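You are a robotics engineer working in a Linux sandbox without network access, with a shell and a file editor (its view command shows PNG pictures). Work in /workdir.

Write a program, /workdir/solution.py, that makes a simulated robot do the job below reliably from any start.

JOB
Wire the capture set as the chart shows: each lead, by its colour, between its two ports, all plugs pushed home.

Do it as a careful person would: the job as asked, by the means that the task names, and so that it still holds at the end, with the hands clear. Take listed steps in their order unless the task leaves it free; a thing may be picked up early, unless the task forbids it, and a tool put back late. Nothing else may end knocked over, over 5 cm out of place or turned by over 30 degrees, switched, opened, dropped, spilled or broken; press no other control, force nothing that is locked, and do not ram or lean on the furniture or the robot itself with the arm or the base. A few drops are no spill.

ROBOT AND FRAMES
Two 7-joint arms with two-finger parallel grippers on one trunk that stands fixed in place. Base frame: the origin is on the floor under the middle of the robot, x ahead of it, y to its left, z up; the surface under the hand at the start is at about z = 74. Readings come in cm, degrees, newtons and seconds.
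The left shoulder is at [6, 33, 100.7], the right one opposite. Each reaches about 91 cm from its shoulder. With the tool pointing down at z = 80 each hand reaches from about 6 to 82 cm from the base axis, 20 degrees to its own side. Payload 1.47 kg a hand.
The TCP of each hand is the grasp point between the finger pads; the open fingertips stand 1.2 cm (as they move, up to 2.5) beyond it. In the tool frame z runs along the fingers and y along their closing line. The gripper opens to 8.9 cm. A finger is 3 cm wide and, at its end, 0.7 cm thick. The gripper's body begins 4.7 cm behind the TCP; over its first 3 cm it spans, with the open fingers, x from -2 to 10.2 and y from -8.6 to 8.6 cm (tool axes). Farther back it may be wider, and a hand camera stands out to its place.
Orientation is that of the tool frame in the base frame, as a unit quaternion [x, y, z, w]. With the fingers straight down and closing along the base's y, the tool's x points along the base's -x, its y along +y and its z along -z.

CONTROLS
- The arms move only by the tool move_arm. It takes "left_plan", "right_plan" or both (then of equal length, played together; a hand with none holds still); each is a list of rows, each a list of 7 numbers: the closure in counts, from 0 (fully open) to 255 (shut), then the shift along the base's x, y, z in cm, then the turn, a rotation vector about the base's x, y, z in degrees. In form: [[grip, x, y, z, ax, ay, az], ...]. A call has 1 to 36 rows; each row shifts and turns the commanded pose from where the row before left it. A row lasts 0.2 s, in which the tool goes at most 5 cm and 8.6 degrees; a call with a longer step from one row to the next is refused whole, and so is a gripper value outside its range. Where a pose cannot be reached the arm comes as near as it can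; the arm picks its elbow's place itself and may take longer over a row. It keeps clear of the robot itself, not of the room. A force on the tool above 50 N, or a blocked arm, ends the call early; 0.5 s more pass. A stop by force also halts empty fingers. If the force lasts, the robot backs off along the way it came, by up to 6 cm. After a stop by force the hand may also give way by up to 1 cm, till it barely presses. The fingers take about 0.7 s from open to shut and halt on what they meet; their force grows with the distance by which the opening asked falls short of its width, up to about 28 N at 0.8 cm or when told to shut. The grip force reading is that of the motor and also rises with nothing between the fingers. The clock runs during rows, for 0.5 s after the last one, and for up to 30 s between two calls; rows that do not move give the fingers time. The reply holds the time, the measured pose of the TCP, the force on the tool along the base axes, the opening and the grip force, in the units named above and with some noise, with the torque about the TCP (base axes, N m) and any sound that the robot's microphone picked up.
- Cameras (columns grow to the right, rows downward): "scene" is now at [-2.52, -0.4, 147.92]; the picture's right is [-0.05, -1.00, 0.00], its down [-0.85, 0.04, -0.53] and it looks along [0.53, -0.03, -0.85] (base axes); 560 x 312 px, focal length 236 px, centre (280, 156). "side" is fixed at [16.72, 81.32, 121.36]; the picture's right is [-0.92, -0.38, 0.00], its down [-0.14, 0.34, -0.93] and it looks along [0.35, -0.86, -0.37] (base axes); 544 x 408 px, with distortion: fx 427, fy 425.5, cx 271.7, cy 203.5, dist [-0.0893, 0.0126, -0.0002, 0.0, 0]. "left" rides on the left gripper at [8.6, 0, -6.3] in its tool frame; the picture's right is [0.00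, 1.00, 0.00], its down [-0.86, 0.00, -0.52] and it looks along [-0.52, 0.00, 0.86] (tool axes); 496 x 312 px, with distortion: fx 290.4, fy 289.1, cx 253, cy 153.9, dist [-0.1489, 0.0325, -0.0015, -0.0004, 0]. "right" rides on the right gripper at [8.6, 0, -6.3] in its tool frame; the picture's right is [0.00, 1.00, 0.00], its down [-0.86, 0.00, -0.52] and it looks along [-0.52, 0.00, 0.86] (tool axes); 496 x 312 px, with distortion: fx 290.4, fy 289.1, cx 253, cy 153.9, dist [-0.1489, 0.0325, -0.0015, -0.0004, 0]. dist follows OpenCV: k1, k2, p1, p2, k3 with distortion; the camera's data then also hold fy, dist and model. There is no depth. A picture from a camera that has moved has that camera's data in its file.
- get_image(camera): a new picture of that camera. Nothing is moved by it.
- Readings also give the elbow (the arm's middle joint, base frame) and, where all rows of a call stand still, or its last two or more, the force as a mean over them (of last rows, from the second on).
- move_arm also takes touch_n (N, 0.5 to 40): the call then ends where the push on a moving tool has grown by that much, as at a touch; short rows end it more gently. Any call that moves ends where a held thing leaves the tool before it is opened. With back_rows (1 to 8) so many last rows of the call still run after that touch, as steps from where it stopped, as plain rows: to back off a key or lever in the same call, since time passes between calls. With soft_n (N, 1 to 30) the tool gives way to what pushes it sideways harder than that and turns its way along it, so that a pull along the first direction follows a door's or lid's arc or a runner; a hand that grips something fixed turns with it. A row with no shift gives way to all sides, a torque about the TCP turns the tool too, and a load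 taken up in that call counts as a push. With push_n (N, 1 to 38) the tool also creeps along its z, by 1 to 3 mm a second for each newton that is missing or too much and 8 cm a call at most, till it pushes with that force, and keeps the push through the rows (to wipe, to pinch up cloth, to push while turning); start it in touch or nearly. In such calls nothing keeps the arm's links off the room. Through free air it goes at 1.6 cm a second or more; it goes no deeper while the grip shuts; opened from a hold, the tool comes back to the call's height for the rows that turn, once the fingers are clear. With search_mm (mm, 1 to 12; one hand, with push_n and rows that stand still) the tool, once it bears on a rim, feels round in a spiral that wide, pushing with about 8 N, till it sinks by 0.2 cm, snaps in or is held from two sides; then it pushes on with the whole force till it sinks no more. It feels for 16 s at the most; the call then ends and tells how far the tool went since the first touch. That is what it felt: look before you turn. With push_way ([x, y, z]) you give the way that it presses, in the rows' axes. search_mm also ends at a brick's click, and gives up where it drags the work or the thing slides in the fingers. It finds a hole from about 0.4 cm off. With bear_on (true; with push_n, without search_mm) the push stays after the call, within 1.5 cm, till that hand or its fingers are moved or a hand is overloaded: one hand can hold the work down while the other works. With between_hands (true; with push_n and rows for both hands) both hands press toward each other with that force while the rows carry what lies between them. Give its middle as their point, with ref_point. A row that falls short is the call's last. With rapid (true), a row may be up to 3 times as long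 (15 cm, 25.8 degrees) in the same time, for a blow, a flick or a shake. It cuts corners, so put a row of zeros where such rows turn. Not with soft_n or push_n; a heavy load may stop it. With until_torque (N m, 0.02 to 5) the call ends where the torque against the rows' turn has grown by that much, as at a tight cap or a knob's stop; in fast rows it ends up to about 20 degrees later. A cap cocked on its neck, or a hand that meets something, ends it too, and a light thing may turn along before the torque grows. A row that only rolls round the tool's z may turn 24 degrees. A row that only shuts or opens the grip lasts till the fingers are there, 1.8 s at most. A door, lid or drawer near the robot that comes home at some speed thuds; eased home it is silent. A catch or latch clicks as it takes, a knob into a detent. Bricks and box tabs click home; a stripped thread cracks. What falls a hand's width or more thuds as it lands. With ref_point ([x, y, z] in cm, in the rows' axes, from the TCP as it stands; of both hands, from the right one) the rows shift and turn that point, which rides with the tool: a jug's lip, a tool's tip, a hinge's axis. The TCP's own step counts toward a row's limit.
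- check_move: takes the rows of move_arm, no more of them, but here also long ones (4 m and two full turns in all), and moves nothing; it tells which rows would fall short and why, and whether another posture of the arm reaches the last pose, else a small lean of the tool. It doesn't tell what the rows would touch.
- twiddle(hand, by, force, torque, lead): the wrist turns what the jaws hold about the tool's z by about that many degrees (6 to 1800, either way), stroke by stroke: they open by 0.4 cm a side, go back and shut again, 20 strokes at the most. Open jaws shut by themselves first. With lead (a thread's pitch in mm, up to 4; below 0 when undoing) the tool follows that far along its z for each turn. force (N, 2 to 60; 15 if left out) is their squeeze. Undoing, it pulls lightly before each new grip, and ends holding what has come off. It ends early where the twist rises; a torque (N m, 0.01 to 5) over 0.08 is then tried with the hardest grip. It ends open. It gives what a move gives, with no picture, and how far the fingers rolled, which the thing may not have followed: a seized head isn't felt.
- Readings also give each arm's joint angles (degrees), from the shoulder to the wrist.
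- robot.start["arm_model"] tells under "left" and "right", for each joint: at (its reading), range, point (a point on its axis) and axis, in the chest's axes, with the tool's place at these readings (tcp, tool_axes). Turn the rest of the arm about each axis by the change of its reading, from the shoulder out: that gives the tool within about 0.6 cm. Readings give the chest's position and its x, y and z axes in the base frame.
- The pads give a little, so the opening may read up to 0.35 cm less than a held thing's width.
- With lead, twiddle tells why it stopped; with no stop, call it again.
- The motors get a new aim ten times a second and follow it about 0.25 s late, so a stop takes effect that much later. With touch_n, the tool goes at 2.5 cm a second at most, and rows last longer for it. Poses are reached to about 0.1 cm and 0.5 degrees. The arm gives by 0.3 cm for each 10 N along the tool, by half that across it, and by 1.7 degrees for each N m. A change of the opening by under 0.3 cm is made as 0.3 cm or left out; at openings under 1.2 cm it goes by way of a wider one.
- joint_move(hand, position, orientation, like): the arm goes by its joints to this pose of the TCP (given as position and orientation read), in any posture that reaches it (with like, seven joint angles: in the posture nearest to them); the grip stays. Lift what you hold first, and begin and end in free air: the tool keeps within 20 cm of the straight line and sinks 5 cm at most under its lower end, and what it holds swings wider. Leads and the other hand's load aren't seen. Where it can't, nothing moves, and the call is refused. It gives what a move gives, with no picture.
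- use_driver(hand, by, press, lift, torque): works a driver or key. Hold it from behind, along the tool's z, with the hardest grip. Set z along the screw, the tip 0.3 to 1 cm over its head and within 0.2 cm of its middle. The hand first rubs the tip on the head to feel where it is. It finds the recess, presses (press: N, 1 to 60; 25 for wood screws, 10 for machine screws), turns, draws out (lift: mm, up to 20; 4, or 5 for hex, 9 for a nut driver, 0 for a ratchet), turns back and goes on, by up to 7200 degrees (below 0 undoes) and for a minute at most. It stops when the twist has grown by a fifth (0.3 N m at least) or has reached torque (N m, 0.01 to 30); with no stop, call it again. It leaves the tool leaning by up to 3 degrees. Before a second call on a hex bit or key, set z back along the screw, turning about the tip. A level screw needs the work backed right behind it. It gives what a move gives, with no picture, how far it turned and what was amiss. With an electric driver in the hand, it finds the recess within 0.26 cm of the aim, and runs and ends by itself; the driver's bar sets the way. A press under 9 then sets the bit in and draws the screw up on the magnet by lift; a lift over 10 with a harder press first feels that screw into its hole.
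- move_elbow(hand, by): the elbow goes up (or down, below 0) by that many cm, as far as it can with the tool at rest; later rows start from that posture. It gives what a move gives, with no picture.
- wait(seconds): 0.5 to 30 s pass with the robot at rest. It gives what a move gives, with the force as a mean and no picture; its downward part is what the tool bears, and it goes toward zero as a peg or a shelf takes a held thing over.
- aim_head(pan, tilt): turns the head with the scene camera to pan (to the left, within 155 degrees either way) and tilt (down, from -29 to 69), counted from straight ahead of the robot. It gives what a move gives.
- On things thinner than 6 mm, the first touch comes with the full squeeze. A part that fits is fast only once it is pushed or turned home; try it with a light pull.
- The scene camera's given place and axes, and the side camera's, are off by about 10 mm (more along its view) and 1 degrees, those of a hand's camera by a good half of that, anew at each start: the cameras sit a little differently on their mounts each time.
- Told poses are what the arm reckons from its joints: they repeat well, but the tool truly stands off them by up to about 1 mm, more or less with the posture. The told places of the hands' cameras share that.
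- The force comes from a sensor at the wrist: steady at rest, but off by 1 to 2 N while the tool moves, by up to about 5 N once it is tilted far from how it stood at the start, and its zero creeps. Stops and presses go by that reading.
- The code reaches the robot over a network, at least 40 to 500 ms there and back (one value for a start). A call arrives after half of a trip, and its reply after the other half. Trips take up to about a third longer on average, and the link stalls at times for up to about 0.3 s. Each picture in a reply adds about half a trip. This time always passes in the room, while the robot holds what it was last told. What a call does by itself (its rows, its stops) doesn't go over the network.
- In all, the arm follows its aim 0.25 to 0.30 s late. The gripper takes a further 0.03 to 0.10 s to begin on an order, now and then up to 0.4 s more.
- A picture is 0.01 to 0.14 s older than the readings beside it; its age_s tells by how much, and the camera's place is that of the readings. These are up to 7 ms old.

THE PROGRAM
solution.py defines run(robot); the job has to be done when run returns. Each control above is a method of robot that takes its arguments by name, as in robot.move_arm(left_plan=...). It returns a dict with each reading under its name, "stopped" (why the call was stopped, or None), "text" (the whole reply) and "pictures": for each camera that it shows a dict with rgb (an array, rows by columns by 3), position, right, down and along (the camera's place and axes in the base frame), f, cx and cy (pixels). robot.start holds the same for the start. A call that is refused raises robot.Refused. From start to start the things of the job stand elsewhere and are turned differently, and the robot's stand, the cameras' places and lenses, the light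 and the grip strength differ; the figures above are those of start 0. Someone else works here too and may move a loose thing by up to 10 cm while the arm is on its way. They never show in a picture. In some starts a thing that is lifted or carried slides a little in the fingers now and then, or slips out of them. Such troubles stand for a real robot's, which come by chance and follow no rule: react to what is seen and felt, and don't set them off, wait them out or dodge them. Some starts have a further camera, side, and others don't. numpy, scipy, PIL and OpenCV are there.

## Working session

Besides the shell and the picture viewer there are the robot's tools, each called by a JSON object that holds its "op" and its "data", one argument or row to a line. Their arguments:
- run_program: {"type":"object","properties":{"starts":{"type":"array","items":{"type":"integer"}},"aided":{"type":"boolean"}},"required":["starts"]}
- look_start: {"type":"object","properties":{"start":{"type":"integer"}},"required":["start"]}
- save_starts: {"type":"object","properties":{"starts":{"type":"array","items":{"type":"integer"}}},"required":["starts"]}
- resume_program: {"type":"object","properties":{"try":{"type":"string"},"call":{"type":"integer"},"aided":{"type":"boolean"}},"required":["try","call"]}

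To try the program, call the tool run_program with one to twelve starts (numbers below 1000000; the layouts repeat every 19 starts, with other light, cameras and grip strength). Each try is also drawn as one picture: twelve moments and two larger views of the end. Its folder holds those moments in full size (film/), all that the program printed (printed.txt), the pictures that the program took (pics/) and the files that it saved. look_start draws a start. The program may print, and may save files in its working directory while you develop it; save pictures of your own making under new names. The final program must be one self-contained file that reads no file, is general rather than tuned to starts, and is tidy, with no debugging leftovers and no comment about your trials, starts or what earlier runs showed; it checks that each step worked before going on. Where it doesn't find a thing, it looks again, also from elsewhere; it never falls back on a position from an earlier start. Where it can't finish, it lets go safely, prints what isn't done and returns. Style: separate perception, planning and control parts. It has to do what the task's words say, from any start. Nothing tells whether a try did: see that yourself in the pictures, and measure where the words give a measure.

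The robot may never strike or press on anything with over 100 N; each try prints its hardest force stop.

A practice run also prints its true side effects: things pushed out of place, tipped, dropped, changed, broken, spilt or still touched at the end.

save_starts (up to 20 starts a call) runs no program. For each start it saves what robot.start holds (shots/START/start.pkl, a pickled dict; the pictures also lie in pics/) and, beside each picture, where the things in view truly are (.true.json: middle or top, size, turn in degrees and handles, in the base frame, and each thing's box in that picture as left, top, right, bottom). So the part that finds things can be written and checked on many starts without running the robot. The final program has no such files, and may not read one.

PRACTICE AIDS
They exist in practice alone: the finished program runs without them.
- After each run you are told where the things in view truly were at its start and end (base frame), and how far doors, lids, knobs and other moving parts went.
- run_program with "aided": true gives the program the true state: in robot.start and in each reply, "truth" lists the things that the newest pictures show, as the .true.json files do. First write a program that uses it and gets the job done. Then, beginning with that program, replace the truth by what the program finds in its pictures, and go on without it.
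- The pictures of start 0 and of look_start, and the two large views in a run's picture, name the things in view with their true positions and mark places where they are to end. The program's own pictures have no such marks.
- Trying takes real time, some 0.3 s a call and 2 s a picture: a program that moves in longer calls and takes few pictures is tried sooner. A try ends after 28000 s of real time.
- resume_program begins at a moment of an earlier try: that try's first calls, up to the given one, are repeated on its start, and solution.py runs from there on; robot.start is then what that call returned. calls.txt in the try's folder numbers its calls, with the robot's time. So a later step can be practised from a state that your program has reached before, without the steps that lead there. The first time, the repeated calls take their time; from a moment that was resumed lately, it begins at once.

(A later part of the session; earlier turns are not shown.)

```bash
cd /workdir && cat src/e_plan.py
```

```text
# ======================================================================================
# Planning: postures
# ======================================================================================


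def within_reach(side, points, way=-UP):
    """Whether this hand, pointing that way, reaches the points and stays clear of the other arm's foot."""
    span = np.linalg.norm(points - way * WRIST_BEHIND_TCP - SHOULDER * [1, SIDES[side], 1], axis=-1)
    return (span > WRIST_REACH[0]) & (span < WRIST_REACH[1]) & (from_other_arm(side, points) > 20)


def from_other_arm(side, points):
    return np.linalg.norm((points - SHOULDER * [1, -SIDES[side], 1])[..., :2], axis=-1)


def glide_steps(start, end, step, turn):
    """The number of equal steps from one pose to another, and the shift and the turn of each."""
    shift, swing = end[0] - start[0], (end[1] * start[1].inv()).as_rotvec(degrees=True)
    count = int(max(1, np.ceil(np.linalg.norm(shift) / step), np.ceil(np.linalg.norm(swing) / turn)))
    return count, shift / count, swing / count


class Kinematics:
    """An arm's joints, for many postures at once. Like the arm itself, they follow the tool with the
    least turning."""
    EASY_LOW = np.array([-60, -90, -10, 25, -100, -30, -155.0])
    EASY_HIGH = np.array([130, 90, -10, 160, 100, 150, 155.0])
    ELBOW_ROOM = (12.0, 52.0)
    LEVER = 20.0

    def __init__(self, side, start):
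        model, chest, chest_axes = start["arm_model"][side], start["chest position"], np.array(start["chest axes"])
        self.side = side
        self.zero = np.array(model["at"], float)
        self.points = np.array(model["point"]) @ chest_axes + chest
        self.axes = unit(np.array(model["axis"]) @ chest_axes)
        self.tcp = np.array(model["tcp"]) @ chest_axes + chest
        self.tool = (np.array(model["tool_axes"]) @ chest_axes).T
        self.low, self.high = np.array(model["range"], float).T + [[2], [-2]]

    def forward(self, postures, pose):
        """By how much the tool misses a pose; a point on each joint's axis; how each joint moves the tool."""
        turns = Rotation.from_rotvec((self.axes * (postures - self.zero)[..., None]).reshape(-1, 3), degrees=True)
        turns = turns.as_matrix().reshape(len(postures), -1, 3, 3)
        frame, shift, points, axes = np.tile(np.eye(3), (len(postures), 1, 1)), 0, [], []
        for k, (point, axis) in enumerate(zip(self.points, self.axes)):
            points.append(frame @ point + shift)
            axes.append(frame @ axis)
            frame = frame @ turns[:, k]
            shift = points[-1] - frame @ point
        tcp, points, axes = frame @ self.tcp + shift, np.stack(points, 1), np.stack(axes, 1)
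        askew = (pose[1] * Rotation.from_matrix(frame @ self.tool).inv()).as_rotvec()
        return (np.c_[pose[0] - tcp, self.LEVER * askew], points,
                np.concatenate([np.cross(axes, tcp[:, None] - points), self.LEVER * axes], 2))

    def toward(self, postures, pose, free):
        """The postures after one step toward a pose with the free joints."""
        miss, _, effects = self.forward(postures, pose)
        effects = effects * free[..., None]
        step = np.degrees(effects @ np.linalg.solve(effects.transpose(0, 2, 1) @ effects + np.eye(6), miss[..., None]))[..., 0]
        return postures + step / np.maximum(np.abs(step).max(1, keepdims=True) / 25, 1)

    def follow(self, postures, pose):
        for _ in range(2):
            wished = self.toward(postures, pose, np.ones_like(postures))
            postures = np.clip(wished, self.low, self.high)
            if (postures != wished).any():
                postures = np.clip(self.toward(postures, pose, postures == wished), self.low, self.high)
        return postures

    def effort(self, postures, pose):
        """How hard each posture is on the arm: over 100 where it falls short or crowds something."""
        miss, points, _ = self.forward(postures, pose)
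        strain = (postures - np.clip(postures, self.EASY_LOW, self.EASY_HIGH)) * [1, 1, 0.2, 1, 1, 1, 1]
        at_stop = np.maximum(6 - np.minimum(postures - self.low, self.high - postures), 0)
        elbow = points[:, 3, 1] * SIDES[self.side]
        elbow_out = np.maximum(self.ELBOW_ROOM[0] - elbow, elbow - self.ELBOW_ROOM[1])
        crowded = (elbow_out > 0) | (from_other_arm(self.side, np.vstack([points[0, 5], pose[0]])).min() < 17)
        return (np.linalg.norm(strain, axis=1) + 3 * at_stop.max(1) + 3 * np.maximum(elbow_out + 8, 0)
                + 300 * np.linalg.norm(miss, axis=1) + 100 * crowded)

    def postures(self, pose):
        """Postures that hold the tool at a pose, with the elbow swung more and more to either side."""
        pair, onward, found = np.array([[45.0, 0, -10, 100, 0, 80, 0]] * 2), np.outer([1, -1], np.eye(7)[2]), []
        for _ in range(16):
            pair = self.toward(pair, pose, np.arange(7) != 2)
        for _ in range(14):
            found.append(pair)
            idle = np.linalg.svd(self.forward(pair, pose)[2])[0][..., -1]
            onward = idle * np.sign((idle * onward).sum(1, keepdims=True))
            pair = self.toward(pair + 14 * onward, pose, np.ones(7))
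        found = np.vstack(found)
        return np.c_[found[:, :-1], wrap(found[:, -1])]

    def course(self, poses):
        """The posture to begin in for going through the poses, and the greatest effort on the way."""
        postures = first = self.follow(np.clip(self.postures(poses[0]), self.low, self.high), poses[0])
        efforts = self.effort(postures, poses[0])
        for start, end in itertools.pairwise(poses):
            count, shift, swing = glide_steps(start, end, 8, 15)
            for k in range(1, count + 1) if efforts.min() < 100 else []:
                pose = start[0] + k * shift, Rotation.from_rotvec(k * swing, degrees=True) * start[1]
                postures = self.follow(postures, pose)
                efforts = np.maximum(efforts, self.effort(postures, pose))
        return first[efforts.argmin()], efforts.min()


def camera_pose(place, yaw, tilt):
    """The tool's pose that puts its camera at a place, looking tilt degrees ahead of straight down."""
    rotation = tool_rotation(yaw, tilt - 31)
    return place - rotation.apply(CAMERA_ORIGIN), rotation


# ======================================================================================
# Planning: grasps
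# ======================================================================================

PLUG_PITCH = 5.0
PLUG_PLAY = 1.2
HANG = 20.5
LAID_REACH = 17.7
LAID_SPREAD = 9.0


def plug_grasp(plug):
    """The tool's pose that holds a plug from behind, the fingers just short of its front and its underside."""
    lean = np.radians(PLUG_PITCH)
    ahead = FINGERTIP * np.sin(lean) + FINGER_HALF_WIDTH * np.cos(lean)
    below = FINGERTIP * np.cos(lean) + FINGER_HALF_WIDTH * np.sin(lean)
    offset = [plug.kind.length / 2 - 0.5 - ahead, 0, below + 0.13 - plug.kind.height / 2]
    return plug.points(offset), tool_rotation(plug.yaw, plug.pitch + PLUG_PITCH)


def home_grasp(colour, port):
    """The tool's pose that holds a plug home in its port."""
    return plug_grasp(seated_plug(colour, port))


def hands_for_plug(colour, plug, port):
    poses = plug_grasp(plug), home_grasp(colour, port)
    return {side for side in SIDES if all(within_reach(side, at, turn.apply([0, 0, 1])) for at, turn in poses)}


def finger_zone(plug):
    """The part of the bench that has to be bare for taking a plug."""
    side = (plug.kind.width + PLUG_PLAY) / 2 + FINGER_THICKNESS
    return placed(patch((-2.2, 2.0), (-side, side), 0.5), plug.centre, plug.yaw)


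def overhead_cost(bench, from_clutter, point, yaw, gap):
    """How badly the gripper's body and camera crowd other things when the fingers are down at a point."""
    side = 4.6 + 0.45 * gap
    outline = np.vstack([patch((-2, 2), (-side, side), 1), patch((-10.2, -2), (-2.5, 2.5), 1)])
    room = bench.read(from_clutter, placed(outline, point, yaw))
    return 3 * max(1.2 - room.min(), 0) + 0.5 * (room < 0.1).sum()


@dataclass
class Pinch:
    """A place to take a cable, with the tool's yaw and the fingers' opening."""
    point: np.ndarray
    yaw: float
    gap: float
    off_middle: float
    cost: float

    def pose(self, height):
        """The tool's pose with the fingertips this far above the bench."""
        return self.point + UP * (height + FINGERTIP - CABLE_LEVEL), tool_rotation(self.yaw)


def find_pinches(bench, lead, clutter):
    """Places near the middle of a lead's cable where the fingers find room, the best first. A loop
    is shunned, as it would stay on the finger inside it."""
    from_clutter = bench.distance_to(clutter)
    from_others = bench.distance_to(clutter | (bench.coloured(set(KINDS) - {lead.colour}) > 0.3))
    count, span = len(lead.cable), int(FINGER_HALF_WIDTH / CABLE_STEP)
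    own, area, looped, pinches = cKDTree(lead.cable[:, :2]), lead.area, lead.looped, []
    for k in range(2 * span + 4, count - 2 * span - 4, 2):
        chord = lead.cable[[k - span, k + span]]
        point, along = (chord.mean(0) + lead.cable[k]) / 2, bearing(chord[1] - chord[0])
        far = cKDTree(np.delete(area, np.s_[max(k - 5 * span, 0):min(k + 5 * span, count)], 0)[:, :2])
        off_middle = abs(k - count // 2) * CABLE_STEP
        for gap in (1.4, 1.8, 2.2):
            side = gap / 2 + FINGER_THICKNESS
            jaws = patch((-FINGER_HALF_WIDTH, FINGER_HALF_WIDTH), (-side, side), 0.1)
            tips, jaws = (placed(part, point, along)[:, :2] for part in (jaws[np.abs(jaws[:, 1]) > gap / 2 - 0.05], jaws))
            room = min(bench.read(from_others, jaws).min(), far.query(jaws)[0].min() - CABLE_RADIUS)
            own_room = own.query(tips)[0].min() - CABLE_RADIUS
            cost = 0.4 * off_middle + 8 * max(0.5 - room, 0) + 8 * max(0.2 - own_room, 0) - 0.5 * own_room + 20 * looped[k]
            pinches += [Pinch(point, yaw, gap, off_middle, cost + overhead_cost(bench, from_clutter, point, yaw, gap))
                        for yaw in (along, along + 180)]
    return sorted(pinches, key=lambda pinch: pinch.cost)


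@dataclass
class Site:
    """A place to lay a lead: where the middle of its cable comes to lie, and the way its plugs point."""
    point: np.ndarray
    yaw: float


def carry_course(lead, pinch, site, turn):
    """The tool's poses for peeling a lead off the bench, taking it over, and laying it down plugs
    first. turn is the angle by which the tool swings on the way."""
    yaw, start, end = pinch.yaw, pinch.pose(0)[0], site.point + UP * (FINGERTIP - CABLE_RADIUS)
    to_plugs = (np.mean([plug.centre for plug in lead.plugs], axis=0) - pinch.point) * [1, 1, 0]
    top = HANG + pinch.off_middle + 5 + max(CABLE_LENGTH - 1 - len(lead.cable) * CABLE_STEP, 0)
    peel = [(start + to_plugs * share + UP * top * height, tool_rotation(yaw))
            for share, height in ((0.15, 0.37), (0.5, 0.76), (0.6, 1))]
    ahead = heading(site.yaw) * (LAID_REACH + 0.3 + min(pinch.off_middle, 4))
    hang = end + ahead - heading(site.yaw) + UP * top
    over = [(peel[-1][0] + (hang - peel[-1][0]) * share, tool_rotation(yaw + turn * share))
            for share in (0.25, 0.5, 0.75, 1)]
    height = LAID_REACH + 1.3 + pinch.off_middle
    lay = [(end + ahead * (1 - np.cos(angle)) + UP * (height * np.sin(angle) + 0.4), over[-1][1])
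           for angle in np.radians([88, 75, 60, 45, 30, 15, 0])]
    return peel, over, lay


def free_spot(bench, colour, port):
    """Where to put down a plug that is drawn out of a port: the place behind it with the most room."""
    room = bench.distance_to((bench.bare < 0.5) & (ndimage.maximum_filter(bench.shares[colour], 5) < 0.1))
    plugs = [Plug(KINDS[colour], np.array([*(port.place + shift)[:2], bench.height + KINDS[colour].height / 2]), 0.0)
             for shift in patch((-17, -10), (-6, 6), 1)]
    return max(plugs, key=lambda plug: min(bench.read(room, finger_zone(plug)).min(), 3) - 0.1 * abs(plug.centre - port.place)[1])


# ======================================================================================
# Planning: the order of work
# ======================================================================================


def plain_lead(colour, plugs):
    """A lead whose cable lies in a plain U behind two plugs."""
    first, second = (plug.tail for plug in plugs)
    depth = (CABLE_LENGTH - 0.5 * np.linalg.norm(first - second)) / 2
    angles = np.linspace(0, np.pi, 60)[:, None]
    cable = ((first + second) / 2 + np.cos(angles) * (first - second) / 2
             - np.abs(np.sin(angles)) ** 0.8 * depth * heading(plugs[0].yaw))
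    return Lead(colour, plugs, evenly_spaced(cable, CABLE_STEP))


def laid_lead(colour, site):
    return plain_lead(colour, [Plug(KINDS[colour], placed([LAID_REACH - 0.4, side * LAID_SPREAD / 2, 0], site.point, site.yaw), site.yaw)
                               for side in (1, -1)])


def distance(first, second):
    return cKDTree(first[:, :2]).query(second[:, :2])[0].min()


def hands_for_site(site):
    poses = site.point + np.array([UP * FINGERTIP, heading(site.yaw) * LAID_REACH + UP * (HANG + 8)])
    return {side for side in SIDES if within_reach(side, poses).all()}


def find_sites(bench, ports, clutter):
    """Places for laying a lead: lanes that head for the ports, and places crosswise beside them."""
    face, left, right = ports[0].place[0], ports[0].place[1], ports[-1].place[1]
    level = bench.height + CABLE_RADIUS
    from_clutter = bench.distance_to(clutter)

    def usable(site):
        return (hands_for_site(site) and bench.read(from_clutter, laid_lead("blue", site).area).min() > 2
                and min(overhead_cost(bench, from_clutter, site.point, site.yaw + quarter, 2.2) for quarter in (90, -90)) == 0)

    sites = [Site(np.array([face - 28, y, level]), 0.0) for y in np.arange(right - 2, left + 1, 2.0)]
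    for side, end in ((1, left), (-1, right)):
        for beyond, yaw in ((0, 90), (3, 90), (7, 90), (24, -90), (28, -90), (33, -90)):
            choices = [Site(np.array([face - back, end + side * beyond, level]), side * yaw) for back in (23.5, 22, 20.5)]
            sites += list(filter(usable, choices))[:1]
    return list(filter(usable, sites))


def first_move(lead, ports):
    """The cost of wiring a lead in the best order, the plug to begin with, and its port. That plug should
    neither drag the other one along nor end close before it, and the lead should not end twisted."""
    moves = []
    for (plug, other), (port, other_port) in itertools.product(*map(itertools.permutations, (lead.plugs, ports))):
        stretch = np.linalg.norm(seated_plug(lead.colour, port).tail - other.tail)
        side = np.sign(plug.centre[1] - other.centre[1])
        beside, twisted = side * (port.place[1] - other.centre[1]), side * (port.place[1] - other_port.place[1]) < 0
        reached = hands_for_plug(lead.colour, plug, port) and hands_for_plug(lead.colour, other, other_port)
        cost = (0.01 * stretch + 0.2 * max(stretch - 22, 0) + 0.6 * np.clip(8 - beside, 0, 8) + 2.5 * twisted
                + 20 * (not reached))
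        moves.append((cost, plug, port))
    return min(moves, key=lambda move: move[0])


class Order:
    """Finds the cheapest run of carries and wirings that gets the loose leads into their ports.

    A state tells for each loose lead where it is: where it lies now, at a site, or wired. covers
    holds the colours of an upper and a lower lead; surcharges are keyed by a colour and a deed.
    """
    HERE, WIRED = -1, -2

    def __init__(self, bench, leads, ports, clutter, sites, covers, surcharges):
        self.bench, self.leads, self.sites, self.covers, self.surcharges = bench, leads, sites, covers, surcharges
        self.from_clutter = bench.distance_to(clutter)
        self.from_fixed = bench.distance_to(clutter | (bench.coloured(set(KINDS) - {lead.colour for lead in leads}) > 0.3))
        self.ports = [ports[lead.colour] for lead in leads]
        self.hands = [hands_for_site(site) for site in sites]
        for name in ("shape", "plug_room", "in_the_way", "crowding", "is_at", "wiring", "lifting", "hindrance"):
            setattr(self, name, functools.cache(getattr(self, name)))

    def shape(self, k, at):
        colour = self.leads[k].colour
        if at == self.WIRED:
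            return plain_lead(colour, [seated_plug(colour, port) for port in self.ports[k]])
        return self.leads[k] if at == self.HERE else laid_lead(colour, self.sites[at])

    def scatter(self, at):
        """By how much a lead may come to lie otherwise than its shape at that place."""
        return 0.0 if at in (self.HERE, self.WIRED) else 1.2

    def plug_room(self, k, at, other=None, other_at=None):
        """The cost of taking a lead's plugs next to another lead, or next to what is fixed."""
        zone = np.vstack([finger_zone(plug) for plug in self.shape(k, at).plugs])
        room = self.bench.read(self.from_fixed, zone).min() if other is None else distance(self.shape(other, other_at).area, zone)
        return 6 * max(0.8 - room, 0) + (0 if at == self.HERE else 0.5 * max(2.3 - room, 0))

    def in_the_way(self, k, at, other, other_at):
        """The cost of another loose lead lying where this one passes on its way to its ports."""
        swept = ConvexHull(np.vstack([self.shape(k, at).area, self.shape(k, self.WIRED).area])[:, :2]).equations
        beside = (self.shape(other, other_at).area[:, :2] @ swept[:, :2].T + swept[:, 2]).max(1).min()
        return 1.5 * np.clip(0.3 + self.scatter(other_at) - beside, 0, 4)

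    def crowding(self, k, site, other, other_at):
        """The cost of laying a lead at a site next to another loose one."""
        room = distance(self.shape(k, site).area, self.shape(other, other_at).area)
        return 0.5 * max(2 + self.scatter(other_at) - room, 0) if room > 0.6 else np.inf

    def is_at(self, k, site):
        """Whether a lead already lies as it would at a site, with nothing to be said against that."""
        away = cKDTree(self.shape(k, site).area[:, :2]).query(self.leads[k].area[:, :2])[0]
        return away.max() < 3 and not self.surcharges[self.leads[k].colour, "wire"]

    def wiring(self, k, at):
        """The cost of wiring a lead from a place, apart from the other loose leads."""
        lead = self.shape(k, at)
        askew = max(abs(wrap(plug.yaw)) for plug in lead.plugs)
        cramped = min(distance(finger_zone(plug), np.vstack([lead.cable[16:-16], other.area]))
                      for plug, other in itertools.permutations(lead.plugs))
        overhead = sum(overhead_cost(self.bench, self.from_clutter, plug.centre - 2 * heading(plug.yaw), plug.yaw,
                                     plug.kind.width + PLUG_PLAY) for plug in lead.plugs)
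        return (first_move(lead, self.ports[k])[0] + overhead + 0.03 * max(askew - 40, 0) + 6 * max(0.6 - cramped, 0)
                + self.plug_room(k, at) + self.surcharges[lead.colour, "wire"] * (at == self.HERE))

    def lifting(self, k, at, side):
        """The cost of lifting a lead with one hand: more off its middle, and more if it curls."""
        if at != self.HERE:
            return 1.0 if side in self.hands[at] else np.inf
        lead = self.leads[k]
        usable = np.flatnonzero((within_reach(side, lead.cable + UP * FINGERTIP) & ~lead.looped)[16:-16]) + 16
        off_middle = np.min(np.abs(usable - len(lead.cable) // 2) * CABLE_STEP, initial=np.inf)
        return 1.0 + 0.4 * off_middle + 4 * lead.looped.any() + self.surcharges[lead.colour, "carry"]

    def hindrance(self, k, other):
        """The cost of lifting a lead while another still lies where it does now."""
        lead, neighbour = self.leads[k], self.leads[other]
        return 8.0 * ((neighbour.colour, lead.colour) in self.covers) + 0.7 * (distance(neighbour.area, lead.middle[None]) < 2.5)

    def steps(self, state):
        """The steps that can follow a state: their costs, and which lead goes where."""
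        for k, at in enumerate(state):
            if at == self.WIRED:
                continue
            others = [(j, place) for j, place in enumerate(state) if j != k]
            loose = [(j, place) for j, place in others if place != self.WIRED]
            yield (self.wiring(k, at) + sum(self.plug_room(k, at, *other) for other in others)
                   + sum(self.in_the_way(k, at, *other) for other in loose)), k, self.WIRED
            hindered = sum(self.hindrance(k, j) for j, place in loose if at == place == self.HERE)
            for site, sides in enumerate(self.hands):
                cost = min(self.lifting(k, at, side) for side in sides) + sum(self.crowding(k, site, *other) for other in loose)
                if np.isfinite(cost) and not (self.is_at(k, site) if at == self.HERE else site == at):
                    yield cost + hindered, k, site

    def best(self):
        """The cheapest run of steps, each a lead and its site, or None for wiring it."""
        def least_left(state):
            return sum(min(self.wiring(k, at), 1.2) for k, at in enumerate(state) if at != self.WIRED)

        queue, done = [(0.0, 0.0, (self.HERE,) * len(self.leads), ())], set()
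        while True:
            _, cost, state, run = heapq.heappop(queue)
            if set(state) == {self.WIRED}:
                DEBUG.append((round(float(cost), 2), len(done), run))
                return [(self.leads[k], None if to == self.WIRED else self.sites[to]) for k, to in run]
            if state not in done:
                done.add(state)
                for price, k, to in self.steps(state):
                    after = state[:k] + (to,) + state[k + 1:]
                    if after not in done:
                        heapq.heappush(queue, (cost + price + least_left(after), cost + price, after, run + ((k, to),)))
```

```bash
cd /workdir && cat src/f_arm.py; cat exp/shim.py; cat build.sh
```

```text
# ======================================================================================
# Control: the arms
# ======================================================================================

MOST_PUSH = 22.0
GIVE_PER_NEWTON = 0.07


class Setback(Exception):
    """A step did not work; the job may go on after a fresh look."""


class Misfit(Setback):
    """A plug would not go home."""


class Arm:
    """One arm with its gripper and its camera."""

    def __init__(self, robot, side):
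        self.robot, self.side, self.reading = robot, side, robot.start
        self.kinematics = Kinematics(side, robot.start)
        self.closure = 0.0
        self.parked = self.heard_snap = False
        self.idle_force = np.zeros(3)
        self.mount_error = self.bench_chroma = None

    @property
    def position(self):
        return np.array(self.reading[f"{self.side}_position"])

    @property
    def rotation(self):
        return Rotation.from_quat(self.reading[f"{self.side}_orientation"])

    @property
    def pose(self):
        return self.position, self.rotation

    @property
    def gap(self):
        return self.reading[f"{self.side}_finger_gap"]

    @property
    def force(self):
        force = self.reading.get(f"{self.side}_mean force", self.reading[f"{self.side}_contact_force"])
        return force - self.idle_force

    def row(self, shift=(0, 0, 0), swing=(0, 0, 0)):
        return [self.closure, *map(float, shift), *map(float, swing)]

    def still(self, count):
        return [self.row()] * count

    def rows(self, poses, step):
        """Rows that lead through the poses in straight lines."""
        rows = []
        for start, end in itertools.pairwise([self.pose, *poses]):
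            count, shift, swing = glide_steps(start, end, step, 8)
            rows += [self.row(shift, swing)] * count
        return rows

    def play(self, rows, **options):
        """Plays rows; returns why they were stopped, if they were."""
        self.parked = False
        for first in range(0, len(rows), 36):
            self.reading = self.robot.move_arm(**{f"{self.side}_plan": rows[first:first + 36]}, **options)
            self.heard_snap |= "snap" in str(self.reading.get("heard"))
            if self.reading["stopped"]:
                return self.reading["stopped"]
        return None

    def glide(self, *poses, step=3.0, rest=0, within=0.8):
        """Goes through poses in free air, and has to end within that distance of the last."""
        stopped = self.play(self.rows(poses, step) + self.still(rest))
        if not stopped and np.linalg.norm(self.position - poses[-1][0]) > within / 3:
            stopped = self.play(self.rows(poses[-1:], step) + self.still(rest))
        if stopped or np.linalg.norm(self.position - poses[-1][0]) > within:
            raise Setback(f"the {self.side} hand did not get where it was sent: {stopped or 'out of reach'}")

    def shift(self, by, step=3.0):
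        """Goes by that much in free air, or as far as it can."""
        stopped = self.play(self.rows([(self.position + by, self.rotation)], step))
        if stopped:
            raise Setback(f"the {self.side} hand was stopped: {stopped}")

    def feel_to(self, pose, step=0.3, force=3.0):
        """Goes slowly to a pose; tells whether it touched something on the way."""
        return bool(self.play(self.rows([pose], step), touch_n=force))

    def grip(self, gap):
        closure = float(np.interp(gap, [0, 1.56, 2.63, 3.67, 5.38, FULLY_OPEN], [255, 210, 180, 150, 100, 0]))
        if closure != self.closure:
            self.closure = closure
            self.play(self.still(2))

    @contextlib.contextmanager
    def holding(self):
        """While this lasts, a setback puts what is still held back where it was taken."""
        origin, rotation = self.pose
        try:
            yield
        except Setback:
            self.play(self.still(4))
            if self.gap > 0.1:
                height = max(self.position[2], origin[2] + 6)
                up, over = np.r_[self.position[:2], height], np.r_[origin[:2], height]
                self.play(self.rows([(up, self.rotation), (over, rotation)], 2))
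                self.feel_to((origin, rotation), step=0.5)
            raise

    def prepare_push(self):
        """Takes the force at rest as zero and begins to listen for a snap."""
        self.play(self.still(3))
        self.idle_force = self.idle_force + self.force
        self.heard_snap = False

    def push(self, farthest, rim=-np.inf):
        """Pushes the held plug along x in small steps, giving way to the sides, until it snaps, bears the
        most force, is at the farthest x, or is held up before the rim's x. Then it eases off. Returns
        the x that it got to."""
        for _ in range(16):
            ahead, sideways = 0.08 * (MOST_PUSH + 2 + self.force[0]), 0.05 * self.force[1:]
            stopped = self.play([self.row([np.clip(ahead, 0.1, 0.35), *sideways])] + self.still(2))
            x, push = self.position[0], -self.force[0]
            DEBUG.append(('   step', self.position - [farthest - 0.6, 0, 0], self.force.round(), self.heard_snap))
            if stopped or self.heard_snap or x > farthest or push > (MOST_PUSH if x > rim else MOST_PUSH / 2):
                break
        self.play([self.row([-GIVE_PER_NEWTON * max(push, 0), 0, 0])] + self.still(2))
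        return x

    def feel_for_hole(self):
        self.play(self.still(3), push_n=9, push_way=[1, 0, 0], search_mm=5)
        DEBUG.append(('search', self.position, self.force, self.reading.get(f'the {self.side} tool went since the first touch'), (self.reading['stopped'] or '')[28:90]))

    def is_near(self, pose, posture):
        turns = np.abs(self.reading[f"{self.side}_joint angles"] - posture)
        return not self.parked and np.linalg.norm(self.position - pose[0]) < 8 and turns.max() < 25

    def travel(self, pose, posture=None):
        """Goes by the joints to a pose high above the bench; tells whether there was a way."""
        like = self.kinematics.course([pose])[0] if posture is None else posture
        try:
            self.reading = self.robot.joint_move(hand=self.side, position=pose[0].tolist(),
                                                 orientation=pose[1].as_quat().tolist(), like=like.tolist())
        except self.robot.Refused:
            return False
        self.parked = False
        if self.reading["stopped"]:
            raise Setback(f"the {self.side} arm was stopped: {self.reading['stopped']}")
        return True

    def picture(self):
        return self.robot.get_image(camera=self.side)["pictures"][self.side]

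    def pictures_open_and_shut(self):
        pictures = {}
        for gap in (0, FULLY_OPEN) if self.closure > 127 else (FULLY_OPEN, 0):
            self.grip(gap)
            pictures[gap] = self.picture()
        return pictures[FULLY_OPEN], pictures[0]

    def view(self, picture=None):
        return View(picture or self.picture(), self.mount_error, self.bench_chroma)


class Hands:
    """The two arms: one works at a time, while the other waits high up at its own side."""

    def __init__(self, robot, bench):
        self.arms = [Arm(robot, side) for side in SIDES]
        self.bench = bench

    def above(self, pose):
        """The pose, raised to where the hand passes over everything on the bench."""
        return np.array([*pose[0][:2], max(pose[0][2], self.bench.height + 19)]), pose[1]

    def travel(self, arm, pose, posture=None):
        """Takes an arm to a high pose, if need be by way of a place over the middle of the bench."""
        rise = self.above(arm.pose)[0] - arm.position
        if rise[2] > 1:
            arm.shift(rise)
        if not arm.travel(pose, posture):
            between = np.array([40, 12 * SIDES[arm.side], self.bench.height + 36]), tool_rotation(45 * SIDES[arm.side])
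            if not (arm.travel(between) and arm.travel(pose, posture)):
                raise Setback(f"the {arm.side} arm found no way")

    def park(self, arm):
        if not arm.parked:
            self.travel(arm, (np.array([27.0, 42 * SIDES[arm.side], 136]), tool_rotation(70 * SIDES[arm.side])))
            arm.parked = True

    def ways(self, courses):
        """The ways to go through one of these courses of poses, the easiest first: each an arm, the
        course's number and the posture to begin in."""
        found = []
        for arm, (number, poses) in itertools.product(self.arms, enumerate(courses)):
            posture, effort = arm.kinematics.course([self.above(poses[0]), *poses])
            if effort < 100:
                found.append((effort + 15 * arm.parked, arm, number, posture))
        return [way[1:] for way in sorted(found, key=lambda way: way[0])]

    def bring(self, arm, pose, posture):
        """Brings an arm to a pose from above, with the other one out of its way."""
        for other in self.arms:
            if other is not arm:
                self.park(other)
        if arm.mount_error is None:
            self.calibrate(arm)
        if not arm.is_near(pose, posture):
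            self.travel(arm, self.above(pose), posture)
        if np.linalg.norm(arm.position - pose[0]) > 0.3 or (pose[1] * arm.rotation.inv()).magnitude() > 0.03:
            arm.glide(pose, rest=1)

    def go(self, *poses):
        """Brings the arm that does it most easily to one of these poses, and returns that arm."""
        for arm, number, posture in self.ways([[pose] for pose in poses]):
            with contextlib.suppress(Setback):
                self.bring(arm, poses[number], posture)
                return arm
        raise Setback("no arm gets to that place")

    def calibrate(self, arm):
        """Learns how an arm's camera sits and what colour the bench has in it, with the fingers seen
        against the bench."""
        for x, y in ((36, 0), (33, 8), (39, -8), (31, -14)):
            pose = np.array([x, y, self.bench.height + 34]), tool_rotation(0, -40)
            self.travel(arm, pose)
            pictures = arm.pictures_open_and_shut()
            arm.mount_error = find_mount_error(*pictures)
            if arm.mount_error is not None:
                arm.bench_chroma = bench_colour(past_the_fingers(*pictures), pose[0] - UP * 34)
                return
        raise Setback(f"the {arm.side} camera does not show its fingers clearly")

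    def let_go(self):
        """Whatever went wrong: opens the fingers if they hold something, and gets clear."""
        for arm in self.arms:
            if not arm.parked:
                arm.play(arm.still(1))
                if arm.closure == 255:
                    arm.grip(arm.gap + 1.0)
                arm.play(arm.rows([self.above(arm.pose)], 2))




# ---------------------------------------------------------------- development shim
import sys as _sys, pickle, traceback, time as _time
np.set_printoptions(precision=2, suppress=True, linewidth=200)
MOST_STEPS = 28
MOST_SETBACKS_IN_A_ROW = 5
class _Log(list):
    def append(self, x):
        if _REC: note(' '.join(('%.2f' % v if isinstance(v, float) else str(v)) for v in x))
_REC = None
DEBUG = _Log()
def note(text):
    _REC.notes.append('%4d %6.1f %s' % (len(_REC.calls), _REC.clock, text)); open('notes.txt', 'a').write(_REC.notes[-1] + '\n')
class Recorder:
    def __init__(s, robot):
        s.robot = robot; s.start = robot.start; s.Refused = robot.Refused; s.calls = []; s.notes = []; s.clock = 0; s.truth = None; s.npic = 0
    def __getattr__(s, name):
        def call(**kw):
            try: r = getattr(s.robot, name)(**kw)
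            except s.Refused as e:
                s.calls.append((name, kw, str(e))); note('REFUSED %s %s' % (name, e)); raise
            s.calls.append((name, kw, r)); s.clock = r.get('clock', s.clock)
            if r.get('stopped') and not ({'touch_n', 'push_n'} & set(kw)): note('STOP %s' % r['stopped'])
            if r.get('heard') and 'push_n' not in kw: note('HEARD %s' % r['heard'])
            if name == 'get_image':
                s.truth = r.get('truth'); cv2.imwrite('p%04d.jpg' % len(s.calls), r['pictures'][kw['camera']]['rgb'][..., ::-1])
            return r
        return call
def _truth(colour):
    return [(np.round(np.array(t['centre']) - heading(t['yaw'] + 90) * KINDS[colour].tip / 2, 2).tolist(), wrap(t['yaw'] + 90), t['tilt']) for t in _REC.truth or [] if t['name'] == colour + ' plug']
def _wrap(cls, name, before=None, after=None):
    f = getattr(cls, name)
    def g(self, *a, **k):
        if before: before(self, *a)
        r = f(self, *a, **k)
        if after: after(self, r, *a)
        return r
    setattr(cls, name, g)
def _wrapf(name, before=None, after=None):
    f = globals()[name]
    def g(*a, **k):
        if before: before(*a)
        r = f(*a, **k)
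        if after: after(r, *a)
        return r
    globals()[name] = g
_wrap(Scene, 'get_bearings', after=lambda j, r: note('face %.2f table %.2f z %.2f y %s' % (j.face, j.bench.height, j.row[0].place[2], np.array([p.place[1] for p in j.row]))))
_wrapf('carry', before=lambda j, l, s, o: note('== CARRY %s -> %s %s %s' % (l.colour, s.point[:2], s.yaw, 'OVER' * o)))
_wrapf('unplug', before=lambda j, c, p: note('== UNPLUG %s %.1f' % (c, p.place[1])))
_wrapf('plug_in', before=lambda j, l, p, port: note('== PLUG %s %s %s -> %.1f' % (l.colour, p.centre[:2], p.yaw, port.place[1])))
_wrapf('inspect', before=lambda j: note('== INSPECT'))
_wrapf('standing_out', after=lambda r, v, c, p: note('truth %s' % _truth(c)) if _REC.truth else None)
_wrap(Scene, 'survey', after=lambda j, r, *a: note('survey ' + ' '.join('%s:%s' % (c[0], [np.r_[p.centre[:2], p.yaw].round().astype(int).tolist() for p in l.plugs]) for c, l in j.leads.items())))
_print = print
def print(*a):
    _print(*a)
    if _REC: note('!! ' + ' '.join(map(str, a)))
    if _REC and _sys.exception() and not isinstance(_sys.exception(), Setback): note(traceback.format_exc()); raise _sys.exception()
_run = run
def run(robot):
    global _REC
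    _REC = Recorder(robot)
    try: _run(_REC)
    except Exception:
        note(traceback.format_exc()); _print(traceback.format_exc()[-600:])
    finally:
        pickle.dump((robot.start, _REC.calls), open('record.pkl', 'wb')); _print('end', _REC.clock, len(_REC.calls))
#!/bin/sh
cd /workdir; cat src/[a-y]_*.py > solution.py
[ "$1" = final ] || cat exp/shim.py $1 >> solution.py
python3 -c "import ast;ast.parse(open('solution.py').read())"; wc -l solution.py
```

```bash
cd /workdir && cat src/g_job.py
```

```text
# ======================================================================================
# Control: looking
# ======================================================================================

HOVER = 8.0


class Scene:
    """What is known of the bench, and the looks that find it out."""

    def __init__(self, robot):
        self.bench = Bench(NOMINAL_TABLE)
        self.hands = Hands(robot, self.bench)
        self.face = None
        self.row = []
        self.ports = {}
        self.leads = {}
        self.crossings = {}

    @property
    def unwired(self):
        return [colour for colour, ports in self.ports.items() if not all(port.filled for port in ports)]

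    @property
    def clutter(self):
        return self.bench.clutter(self.leads.values()) & (self.bench.cells[..., 0] > self.face - 30)

    def look_down(self, x, y, height=42.0):
        """Maps the bench from above a point."""
        place = np.array([x, y, self.bench.height + height])
        arm = self.hands.go(camera_pose(place, 0, 3), camera_pose(place, 180, -3))
        self.bench.update(arm.view(past_the_fingers(*arm.pictures_open_and_shut())), place, 0.85 * height)

    def feel_bench(self):
        """Takes the bench's height from a touch at a bare spot."""
        room = self.bench.distance_to(self.bench.bare < 0.5)
        spots = placed(patch((-22, -14), (-12, 12), 1), [self.face, 0, self.bench.height], 0)
        spot = spots[self.bench.read(room, spots).argmax()]
        arm = self.hands.go(*((spot + UP * (FINGERTIP + 3), tool_rotation(yaw)) for yaw in (0, 180)))
        arm.grip(0)
        if not arm.feel_to((spot + UP * (FINGERTIP - 3), arm.rotation)):
            raise Setback("the bench was not felt")
        self.bench.set_height(arm.position[2] - FINGERTIP)

    def look_ahead(self, back, y, height, pitch):
        arm = self.hands.go((np.array([self.face - back, y, self.bench.height + height]), tool_rotation(0, pitch)))
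        arm.grip(FULLY_OPEN)
        return arm

    def learn_wiring(self, middle):
        """Reads the chart and finds the ports that it speaks of, looking about a y."""
        for back, aside in ((13, 2), (10, 0), (14, 8), (12, -5), (18, 2)):
            chart = read_chart(self.look_ahead(back, middle + aside, 31, 58).picture())
            if chart:
                break
        else:
            raise Setback("the chart could not be read")
        for back, stands in ((8, (26, 14, 2, -10, -22)), (9, (-36, -26, -16, -6, 4, 14, 24, 34))):
            views = [self.look_ahead(back, middle + aside, 15, 32).view() for aside in stands]
            face = find_face(views, self.bench.height, self.face + np.arange(-3, 2, 0.25))
            row = find_ports(views, face, self.bench.height, 2 * len(chart))
            if row and all(row[k].is_round == KINDS[colour].round_port for colour in chart for k in chart[colour]):
                self.face, self.row = face, row
                self.ports = {colour: [row[k] for k in chart[colour]] for colour in chart}
                return
        raise Setback("the ports were not found")

    def get_bearings(self):
        """Finds the bench, the chart and the ports."""
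        for arm in self.hands.arms:
            self.hands.park(arm)
        self.look_down(40, 0, 46)
        self.face = self.bench.back_edge()
        leads = filter(None, (find_lead(self.bench, colour) for colour in KINDS))
        middle = np.mean([plug.centre[1] for lead in leads for plug in lead.plugs] or [0])
        self.feel_bench()
        self.learn_wiring(middle)
        self.look_down(self.face - 19, self.row[-1].place[1] - 12)
        self.look_down(self.face - 19, self.row[0].place[1] - 8)

    def survey(self, y):
        """Finds every lead that is not wired yet, looking first above a y, then from elsewhere."""
        middle = np.mean([port.place[1] for port in self.row]) - 5
        first = np.clip(y, middle - 22, middle + 8)
        for back, y, height in ((19, first, 42), (19, middle - 22, 42), (19, middle + 14, 42), (15, first, 32),
                                (27, first, 40), (24, middle, 36), (14, middle + 14, 32), (14, middle - 10, 32)):
            with contextlib.suppress(Setback):
                self.look_down(self.face - back, y, height)
            found = {colour: find_lead(self.bench, colour) for colour in self.unwired}
            self.leads = {colour: lead for colour, lead in found.items() if lead}
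            if len(self.leads) == len(found):
                break
        for colour, lead in self.leads.items():
            for port in self.ports[colour]:
                if min(np.linalg.norm((plug.centre - port.place)[:2]) for plug in lead.plugs) > 4:
                    port.set_filled(False)

    def look_at_crossing(self, first, second):
        """The colours of the upper and the lower of two leads that meet; both ways round if they are woven."""
        points = meeting_points(first, second)
        place = (points.min(0) + points.max(0)) / 2 + UP * 25
        arm = self.hands.go(camera_pose(place, 0, 0), camera_pose(place, 180, 0))
        arm.grip(FULLY_OPEN)
        view = arm.view()
        return {(upper.colour, lower.colour) for upper, lower in ((first, second), (second, first))
                if lies_under(view, lower, upper)}

    def covers(self):
        """The colours of the upper and the lower lead wherever two loose ones cross."""
        for pair in itertools.combinations(sorted(self.leads), 2):
            first, second = (self.leads[colour] for colour in pair)
            if not len(meeting_points(first, second)):
                self.crossings.pop(pair, None)
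            elif pair not in self.crossings:
                with contextlib.suppress(Setback):
                    self.crossings[pair] = self.look_at_crossing(first, second)
                    DEBUG.append(('cross', pair, self.crossings[pair]))
        return set().union(*self.crossings.values())

    def forget(self, lead):
        """Drops what is known of how a lead lies."""
        self.bench.forget(lead)
        self.crossings = {pair: order for pair, order in self.crossings.items() if lead.colour not in pair}


# ======================================================================================
# Control: carrying a lead
# ======================================================================================


def choose_pinch(scene, lead, site, arms, turn_over):
    """The best way for one of these arms to take a lead to a site: the arm, its pinch, the angle by
    which it swings, and the posture to begin in."""
    clutter, options, best = scene.clutter, [], None
    from_clutter = scene.bench.distance_to(clutter)
    for pinch in find_pinches(scene.bench, lead, clutter):
        alike = any(abs(wrap(pinch.yaw - other.yaw)) < 90 and np.linalg.norm(pinch.point - other.point) < 1.2
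                    for other in options)
        if not alike and pinch.cost < 10 and any(within_reach(arm.side, pinch.point + UP * FINGERTIP) for arm in arms):
            options.append(pinch)
    short = wrap(site.yaw - lead.inward + 180 * turn_over)
    for pinch in options[:24]:
        cost = pinch.cost + overhead_cost(scene.bench, from_clutter, site.point, pinch.yaw + short, pinch.gap)
        if best and cost > best[0]:
            continue
        for arm, turn in itertools.product(arms, (short, short - np.copysign(360, short))):
            peel, over, lay = carry_course(lead, pinch, site, turn)
            down = pinch.pose(0)
            posture, effort = arm.kinematics.course([scene.hands.above(down), down, peel[-1], *over, lay[3], lay[-1]])
            total = cost + effort / 40 + abs(turn) / 300 + 0.2 * arm.parked
            if effort < 100 and (not best or total < best[0]):
                best = total, arm, pinch, turn, posture
    if not best:
        raise Setback(f"no hand can take the {lead.colour} lead there")
    return best[1:]


def take_cable(arm, pinch):
    """Feels down to the bench on both sides of a cable and shuts the fingers on it."""
    arm.grip(pinch.gap)
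    arm.glide(pinch.pose(2.5), step=2)
    arm.feel_to(pinch.pose(-0.5))
    DEBUG.append(('down', arm.position - pinch.pose(0)[0]))
    arm.shift(UP * 0.08)
    arm.grip(0)
    DEBUG.append(('gap', arm.gap))
    if not 0.1 < arm.gap < 0.5:
        raise Setback("the fingers did not get the cable alone")


def carry(scene, lead, site, turn_over):
    """Takes a lead by the middle of its cable and lays it down straight at a site, the same side up
    unless it is to be turned over."""
    arms = [arm for arm in scene.hands.arms if arm.side in hands_for_site(site)]
    arm, pinch, turn, posture = choose_pinch(scene, lead, site, arms, turn_over)
    for _ in range(3):
        scene.hands.bring(arm, pinch.pose(HOVER), posture)
        view, seen_from = arm.view(), pinch
        scene.bench.update(view, pinch.point, 5.5)
        lead = followed(view, lead, pinch.point)
        if not lead:
            raise Setback("the lead is not where it was seen")
        scene.leads[lead.colour] = lead
        arm, pinch, turn, posture = choose_pinch(scene, lead, site, [arm], turn_over)
        if np.linalg.norm(pinch.point - seen_from.point) < 2.5 and abs(wrap(pinch.yaw - seen_from.yaw)) < 50:
            break
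    else:
        raise Setback("there is no steady place to take the cable")
    peel, over, lay = carry_course(lead, pinch, site, turn)
    DEBUG.append(('pinch', arm.side, pinch.point, pinch.yaw, pinch.gap, pinch.off_middle, pinch.cost, turn))
    scene.hands.bring(arm, pinch.pose(HOVER), posture)
    take_cable(arm, pinch)
    scene.forget(lead)
    with arm.holding():
        arm.glide(*peel, step=2, within=4)
        arm.glide(*over, step=2, rest=4, within=4)
    arm.glide(*lay, step=1.5, within=2)
    arm.grip(2.2)
    arm.shift(UP * 3, step=1.5)


# ======================================================================================
# Control: plugging in
# ======================================================================================

OVERTRAVEL = 0.6


def raised(pose, height, back=0.0):
    return pose[0] + [-back, 0, height], pose[1]


def take_plug(arm, plug, pose):
    """Comes down on a plug and shuts the fingers on it."""
    arm.glide(raised(pose, 2), step=2)
    if arm.feel_to(pose, step=0.5, force=4) and arm.position[2] > pose[0][2] + 0.2:
        raise Setback("the fingers met something beside the plug")
    arm.grip(0)
    DEBUG.append(('gap', arm.gap))
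    if abs(arm.gap - plug.kind.width) > 0.22:
        raise Setback("the fingers did not get the plug squarely")


def release_plug(arm, plug, home):
    """Lets go of a plug in its port and goes to where the camera sees it well."""
    arm.grip(plug.kind.width + 0.8)
    arm.glide(raised((arm.position, home[1]), 3, back=0.5), raised(home, HOVER, back=1), step=1.5, rest=1)


def hover_over_port(scene, colour, port):
    arm = scene.hands.go(raised(home_grasp(colour, port), HOVER, back=1))
    arm.grip(KINDS[colour].width + 0.8)
    return arm


def unplug(scene, colour, port):
    """Draws a plug out of its port and puts it down on the bench."""
    plug, home = seated_plug(colour, port), home_grasp(colour, port)
    spot = plug_grasp(free_spot(scene.bench, colour, port))
    arm = hover_over_port(scene, colour, port)
    out = standing_out(arm.view(), colour, port)
    if out is not None:
        take_plug(arm, plug, raised(home, 0, back=out))
        arm.glide(raised(home, 0, back=3), step=0.5)
        arm.glide(raised(home, 2, back=5), raised(spot, 3), step=2)
        arm.feel_to(spot, step=0.5)
        arm.grip(plug.kind.width + 0.8)
        arm.shift(UP * 3, step=1.5)
    port.set_filled(False)


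def see_home(scene, arm, colour, port, pushed):
    """Looks at a port from above and pushes its plug on until it is home; tells whether it had to.
    Right after a push, a plug is home if it has snapped in and is seen close to the port's face."""
    plug, home = seated_plug(colour, port), home_grasp(colour, port)
    for pushes in range(4):
        out = standing_out(arm.view(), colour, port)
        if out is None:
            port.set_filled(False)
            raise Setback(f"the {colour} plug is not in its port")
        if (pushed or pushes) and (port.snapped and out < 0.35 or pushes > 1 and out < 0.2):
            port.leeway = max(out + 0.1, 0.2)
        if out < port.leeway:
            return pushes > 0
        if pushes < 3:
            take_plug(arm, plug, raised(home, 0, back=out))
            arm.prepare_push()
            arm.push(home[0][0] + OVERTRAVEL)
            port.snapped |= arm.heard_snap
            release_plug(arm, plug, home)
    unplug(scene, colour, port)
    raise Misfit(f"the {colour} plug does not go home")


def insert(arm, kind, home):
    """Pushes the plug that is held before a port into it, feeling round for the hole if it is held up;
    tells whether it went in."""
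    home_x = home[0][0]
    arm.prepare_push()
    x = arm.push(home_x + OVERTRAVEL, rim=home_x - kind.tip + 0.1)
    if not arm.heard_snap and x < home_x - 0.3:
        arm.feel_for_hole()
        x = arm.push(home_x + OVERTRAVEL)
    return arm.heard_snap or x > home_x - 0.3


def approach_plug(scene, colour, plug, home):
    """Brings the hand that can take a plug home over it, looking at it from the side on the way;
    returns the arm and the plug as it truly lies."""
    pose = plug_grasp(plug)
    between = [(pose[0] + (home[0] - pose[0]) * share + UP * 6, tool_rotation(wrap(plug.yaw) * (1 - share), PLUG_PITCH))
               for share in (0.33, 0.67)]
    open_space = np.mean([port.place for port in scene.row], axis=0) - [15, 0, 0] - plug.centre
    sideways = heading(plug.yaw + 90) * np.copysign(1, open_space @ heading(plug.yaw + 90))
    for aside in (9, 6, 0):
        first_look = raised((pose[0] + aside * sideways, pose[1]), HOVER + 2)
        ways = scene.hands.ways([[first_look, pose, *between, home]])
        if ways:
            break
    else:
        raise Setback(f"no hand reaches both the {colour} plug and its port")
    arm, _, posture = ways[0]
    scene.hands.bring(arm, first_look, posture)
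    arm.grip(plug.kind.width + PLUG_PLAY)
    from_the_side = arm.view()
    arm.glide(raised(pose, HOVER), rest=1)
    from_above = arm.view()
    fitted, amiss = fit_plug([from_above], colour, plug)
    if aside:
        tilted, amiss_in_both = fit_plug([from_above, from_the_side], colour, fitted)
        DEBUG.append(('stereo', aside, tilted.centre - fitted.centre, tilted.yaw - fitted.yaw, tilted.pitch, amiss_in_both))
        if amiss_in_both < 0.3 and abs(tilted.pitch) > 5:
            fitted, amiss = fit_plug([from_above], colour, tilted.resting_on(scene.bench.height))
    DEBUG.append(('fit', arm.side, fitted.centre, fitted.yaw, amiss, fitted.centre - plug.centre))
    if amiss > 0.3:
        raise Setback(f"the {colour} plug is not where it was seen")
    return arm, fitted


def plug_in(scene, lead, plug, port):
    """Takes a loose plug to its port and pushes it home."""
    home = home_grasp(lead.colour, port)
    arm, plug = approach_plug(scene, lead.colour, plug, home)
    take_plug(arm, plug, plug_grasp(plug))
    scene.forget(lead)
    before = plug.kind.tip + 0.4
    with arm.holding():
        arm.glide(raised(arm.pose, 1, back=0.7), raised(arm.pose, 7, back=1), raised(home, 5, back=before + 2.5), step=2)
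        arm.glide(raised(home, 0, back=before + 1), step=1.5)
        arm.feel_to(raised(home, 0, back=before), step=0.5, force=6)
        DEBUG.append(('home', home[0]))
        if not insert(arm, plug.kind, home):
            arm.shift([-3, 0, 0], step=0.5)
            raise Misfit(f"the {lead.colour} plug does not go into its port")
    port.set_filled(True, arm.heard_snap)
    release_plug(arm, plug, home)
    see_home(scene, arm, lead.colour, port, pushed=True)


def inspect(scene):
    """Looks at every port; tells whether all plugs were found home without another push."""
    colours = {port: colour for colour, ports in scene.ports.items() for port in ports}
    return not any([see_home(scene, hover_over_port(scene, colours[port], port), colours[port], port, pushed=False)
                    for port in scene.row])


# ======================================================================================
# Control: the job
# ======================================================================================

MOST_STEPS = 70
MOST_SETBACKS_IN_A_ROW = 12


class Job:
    """Looks, plans one step, does it, and looks again, until every plug is home."""

    def __init__(self, robot):
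        self.scene = Scene(robot)
        self.carries, self.misfits, self.failures = (collections.Counter() for _ in range(3))
        self.deed, self.changed_y = (None, "look"), 0.0
        self.done = False

    def upside_down(self, colour):
        """Whether a lead seems to lie the wrong way up for its keyed ports."""
        return self.misfits[colour] >= 2 and not KINDS[colour].round_port

    def surcharges(self):
        """What makes deeds dearer: that they have failed, or that a lead has been carried often."""
        dearer = collections.Counter({deed: 0.8 * count for deed, count in self.failures.items()})
        dearer.update({(colour, "carry"): 0.8 * (count - 1) for colour, count in self.carries.items()})
        dearer.update({(colour, "wire"): 20 for colour in KINDS if self.upside_down(colour)})
        return dearer

    def wire(self, lead, plug, port):
        self.deed, self.changed_y = (lead.colour, "wire"), lead.middle[1]
        plug_in(self.scene, lead, plug, port)
        del self.misfits[lead.colour]

    def carry(self, lead, site):
        self.deed, self.changed_y = (lead.colour, "carry"), lead.middle[1]
        carry(self.scene, lead, site, self.upside_down(lead.colour))
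        self.changed_y = laid_lead(lead.colour, site).area[:, 1].mean()
        self.carries[lead.colour] += 1
        del self.failures[lead.colour, "wire"], self.misfits[lead.colour]

    def finish(self, colour, filled, empty):
        """Wires the second plug of a lead; where that can't be done, takes the first one out again."""
        lead = self.scene.leads.get(colour)
        if lead and self.failures[colour, "wire"] < 3:
            self.wire(lead, max(lead.plugs, key=lambda plug: np.linalg.norm(plug.centre - filled.place)), empty)
        else:
            self.deed, self.changed_y = (colour, "unplug"), filled.place[1]
            unplug(self.scene, colour, filled)
            del self.misfits[colour]

    def work_on_leads(self):
        """Finishes a lead that is half wired, or else does the first step of the cheapest order."""
        scene = self.scene
        scene.survey(self.changed_y)
        for colour in scene.unwired:
            empty, other = sorted(scene.ports[colour], key=lambda port: port.filled)
            if other.filled:
                self.finish(colour, other, empty)
                return
        if not scene.leads:
            raise Setback("no loose lead is to be seen")
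        clutter = scene.clutter
        lead, site = Order(scene.bench, list(scene.leads.values()), scene.ports, clutter,
                           find_sites(scene.bench, scene.row, clutter), scene.covers(), self.surcharges()).best()[0]
        if site:
            self.carry(lead, site)
        else:
            self.wire(lead, *first_move(lead, scene.ports[lead.colour])[1:])

    def step(self):
        self.deed = None, "look"
        if not self.scene.ports:
            self.scene.get_bearings()
            self.changed_y = np.mean([port.place[1] for port in self.scene.row])
        elif self.scene.unwired:
            self.work_on_leads()
        else:
            self.done = inspect(self.scene)
        del self.failures[self.deed]

    def work(self):
        setbacks = 0
        for _ in range(MOST_STEPS):
            try:
                self.step()
                setbacks = 0
            except Exception as trouble:  # a refused call or a senseless picture is a setback like any other
                print(f"Setback: {trouble}.")
                setbacks += 1
                self.failures[self.deed] += 1
                self.misfits[self.deed[0]] += isinstance(trouble, Misfit)
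                self.scene.crossings.clear()
                self.scene.hands.let_go()
            if self.done or setbacks >= MOST_SETBACKS_IN_A_ROW:
                return

    def leave(self):
        """Takes both hands clear and tells how the job stands."""
        for arm in self.scene.hands.arms:
            with contextlib.suppress(Setback):
                self.scene.hands.park(arm)
        unwired = self.scene.unwired if self.scene.ports else list(KINDS)
        if self.done:
            print("Done: all plugs were seen home in their ports.")
        elif unwired:
            print(f"Not done: these leads are not wired: {', '.join(unwired)}.")
        else:
            print("Not done: not every plug was seen to be home.")


def run(robot):
    job = Job(robot)
    job.work()
    job.leave()
```

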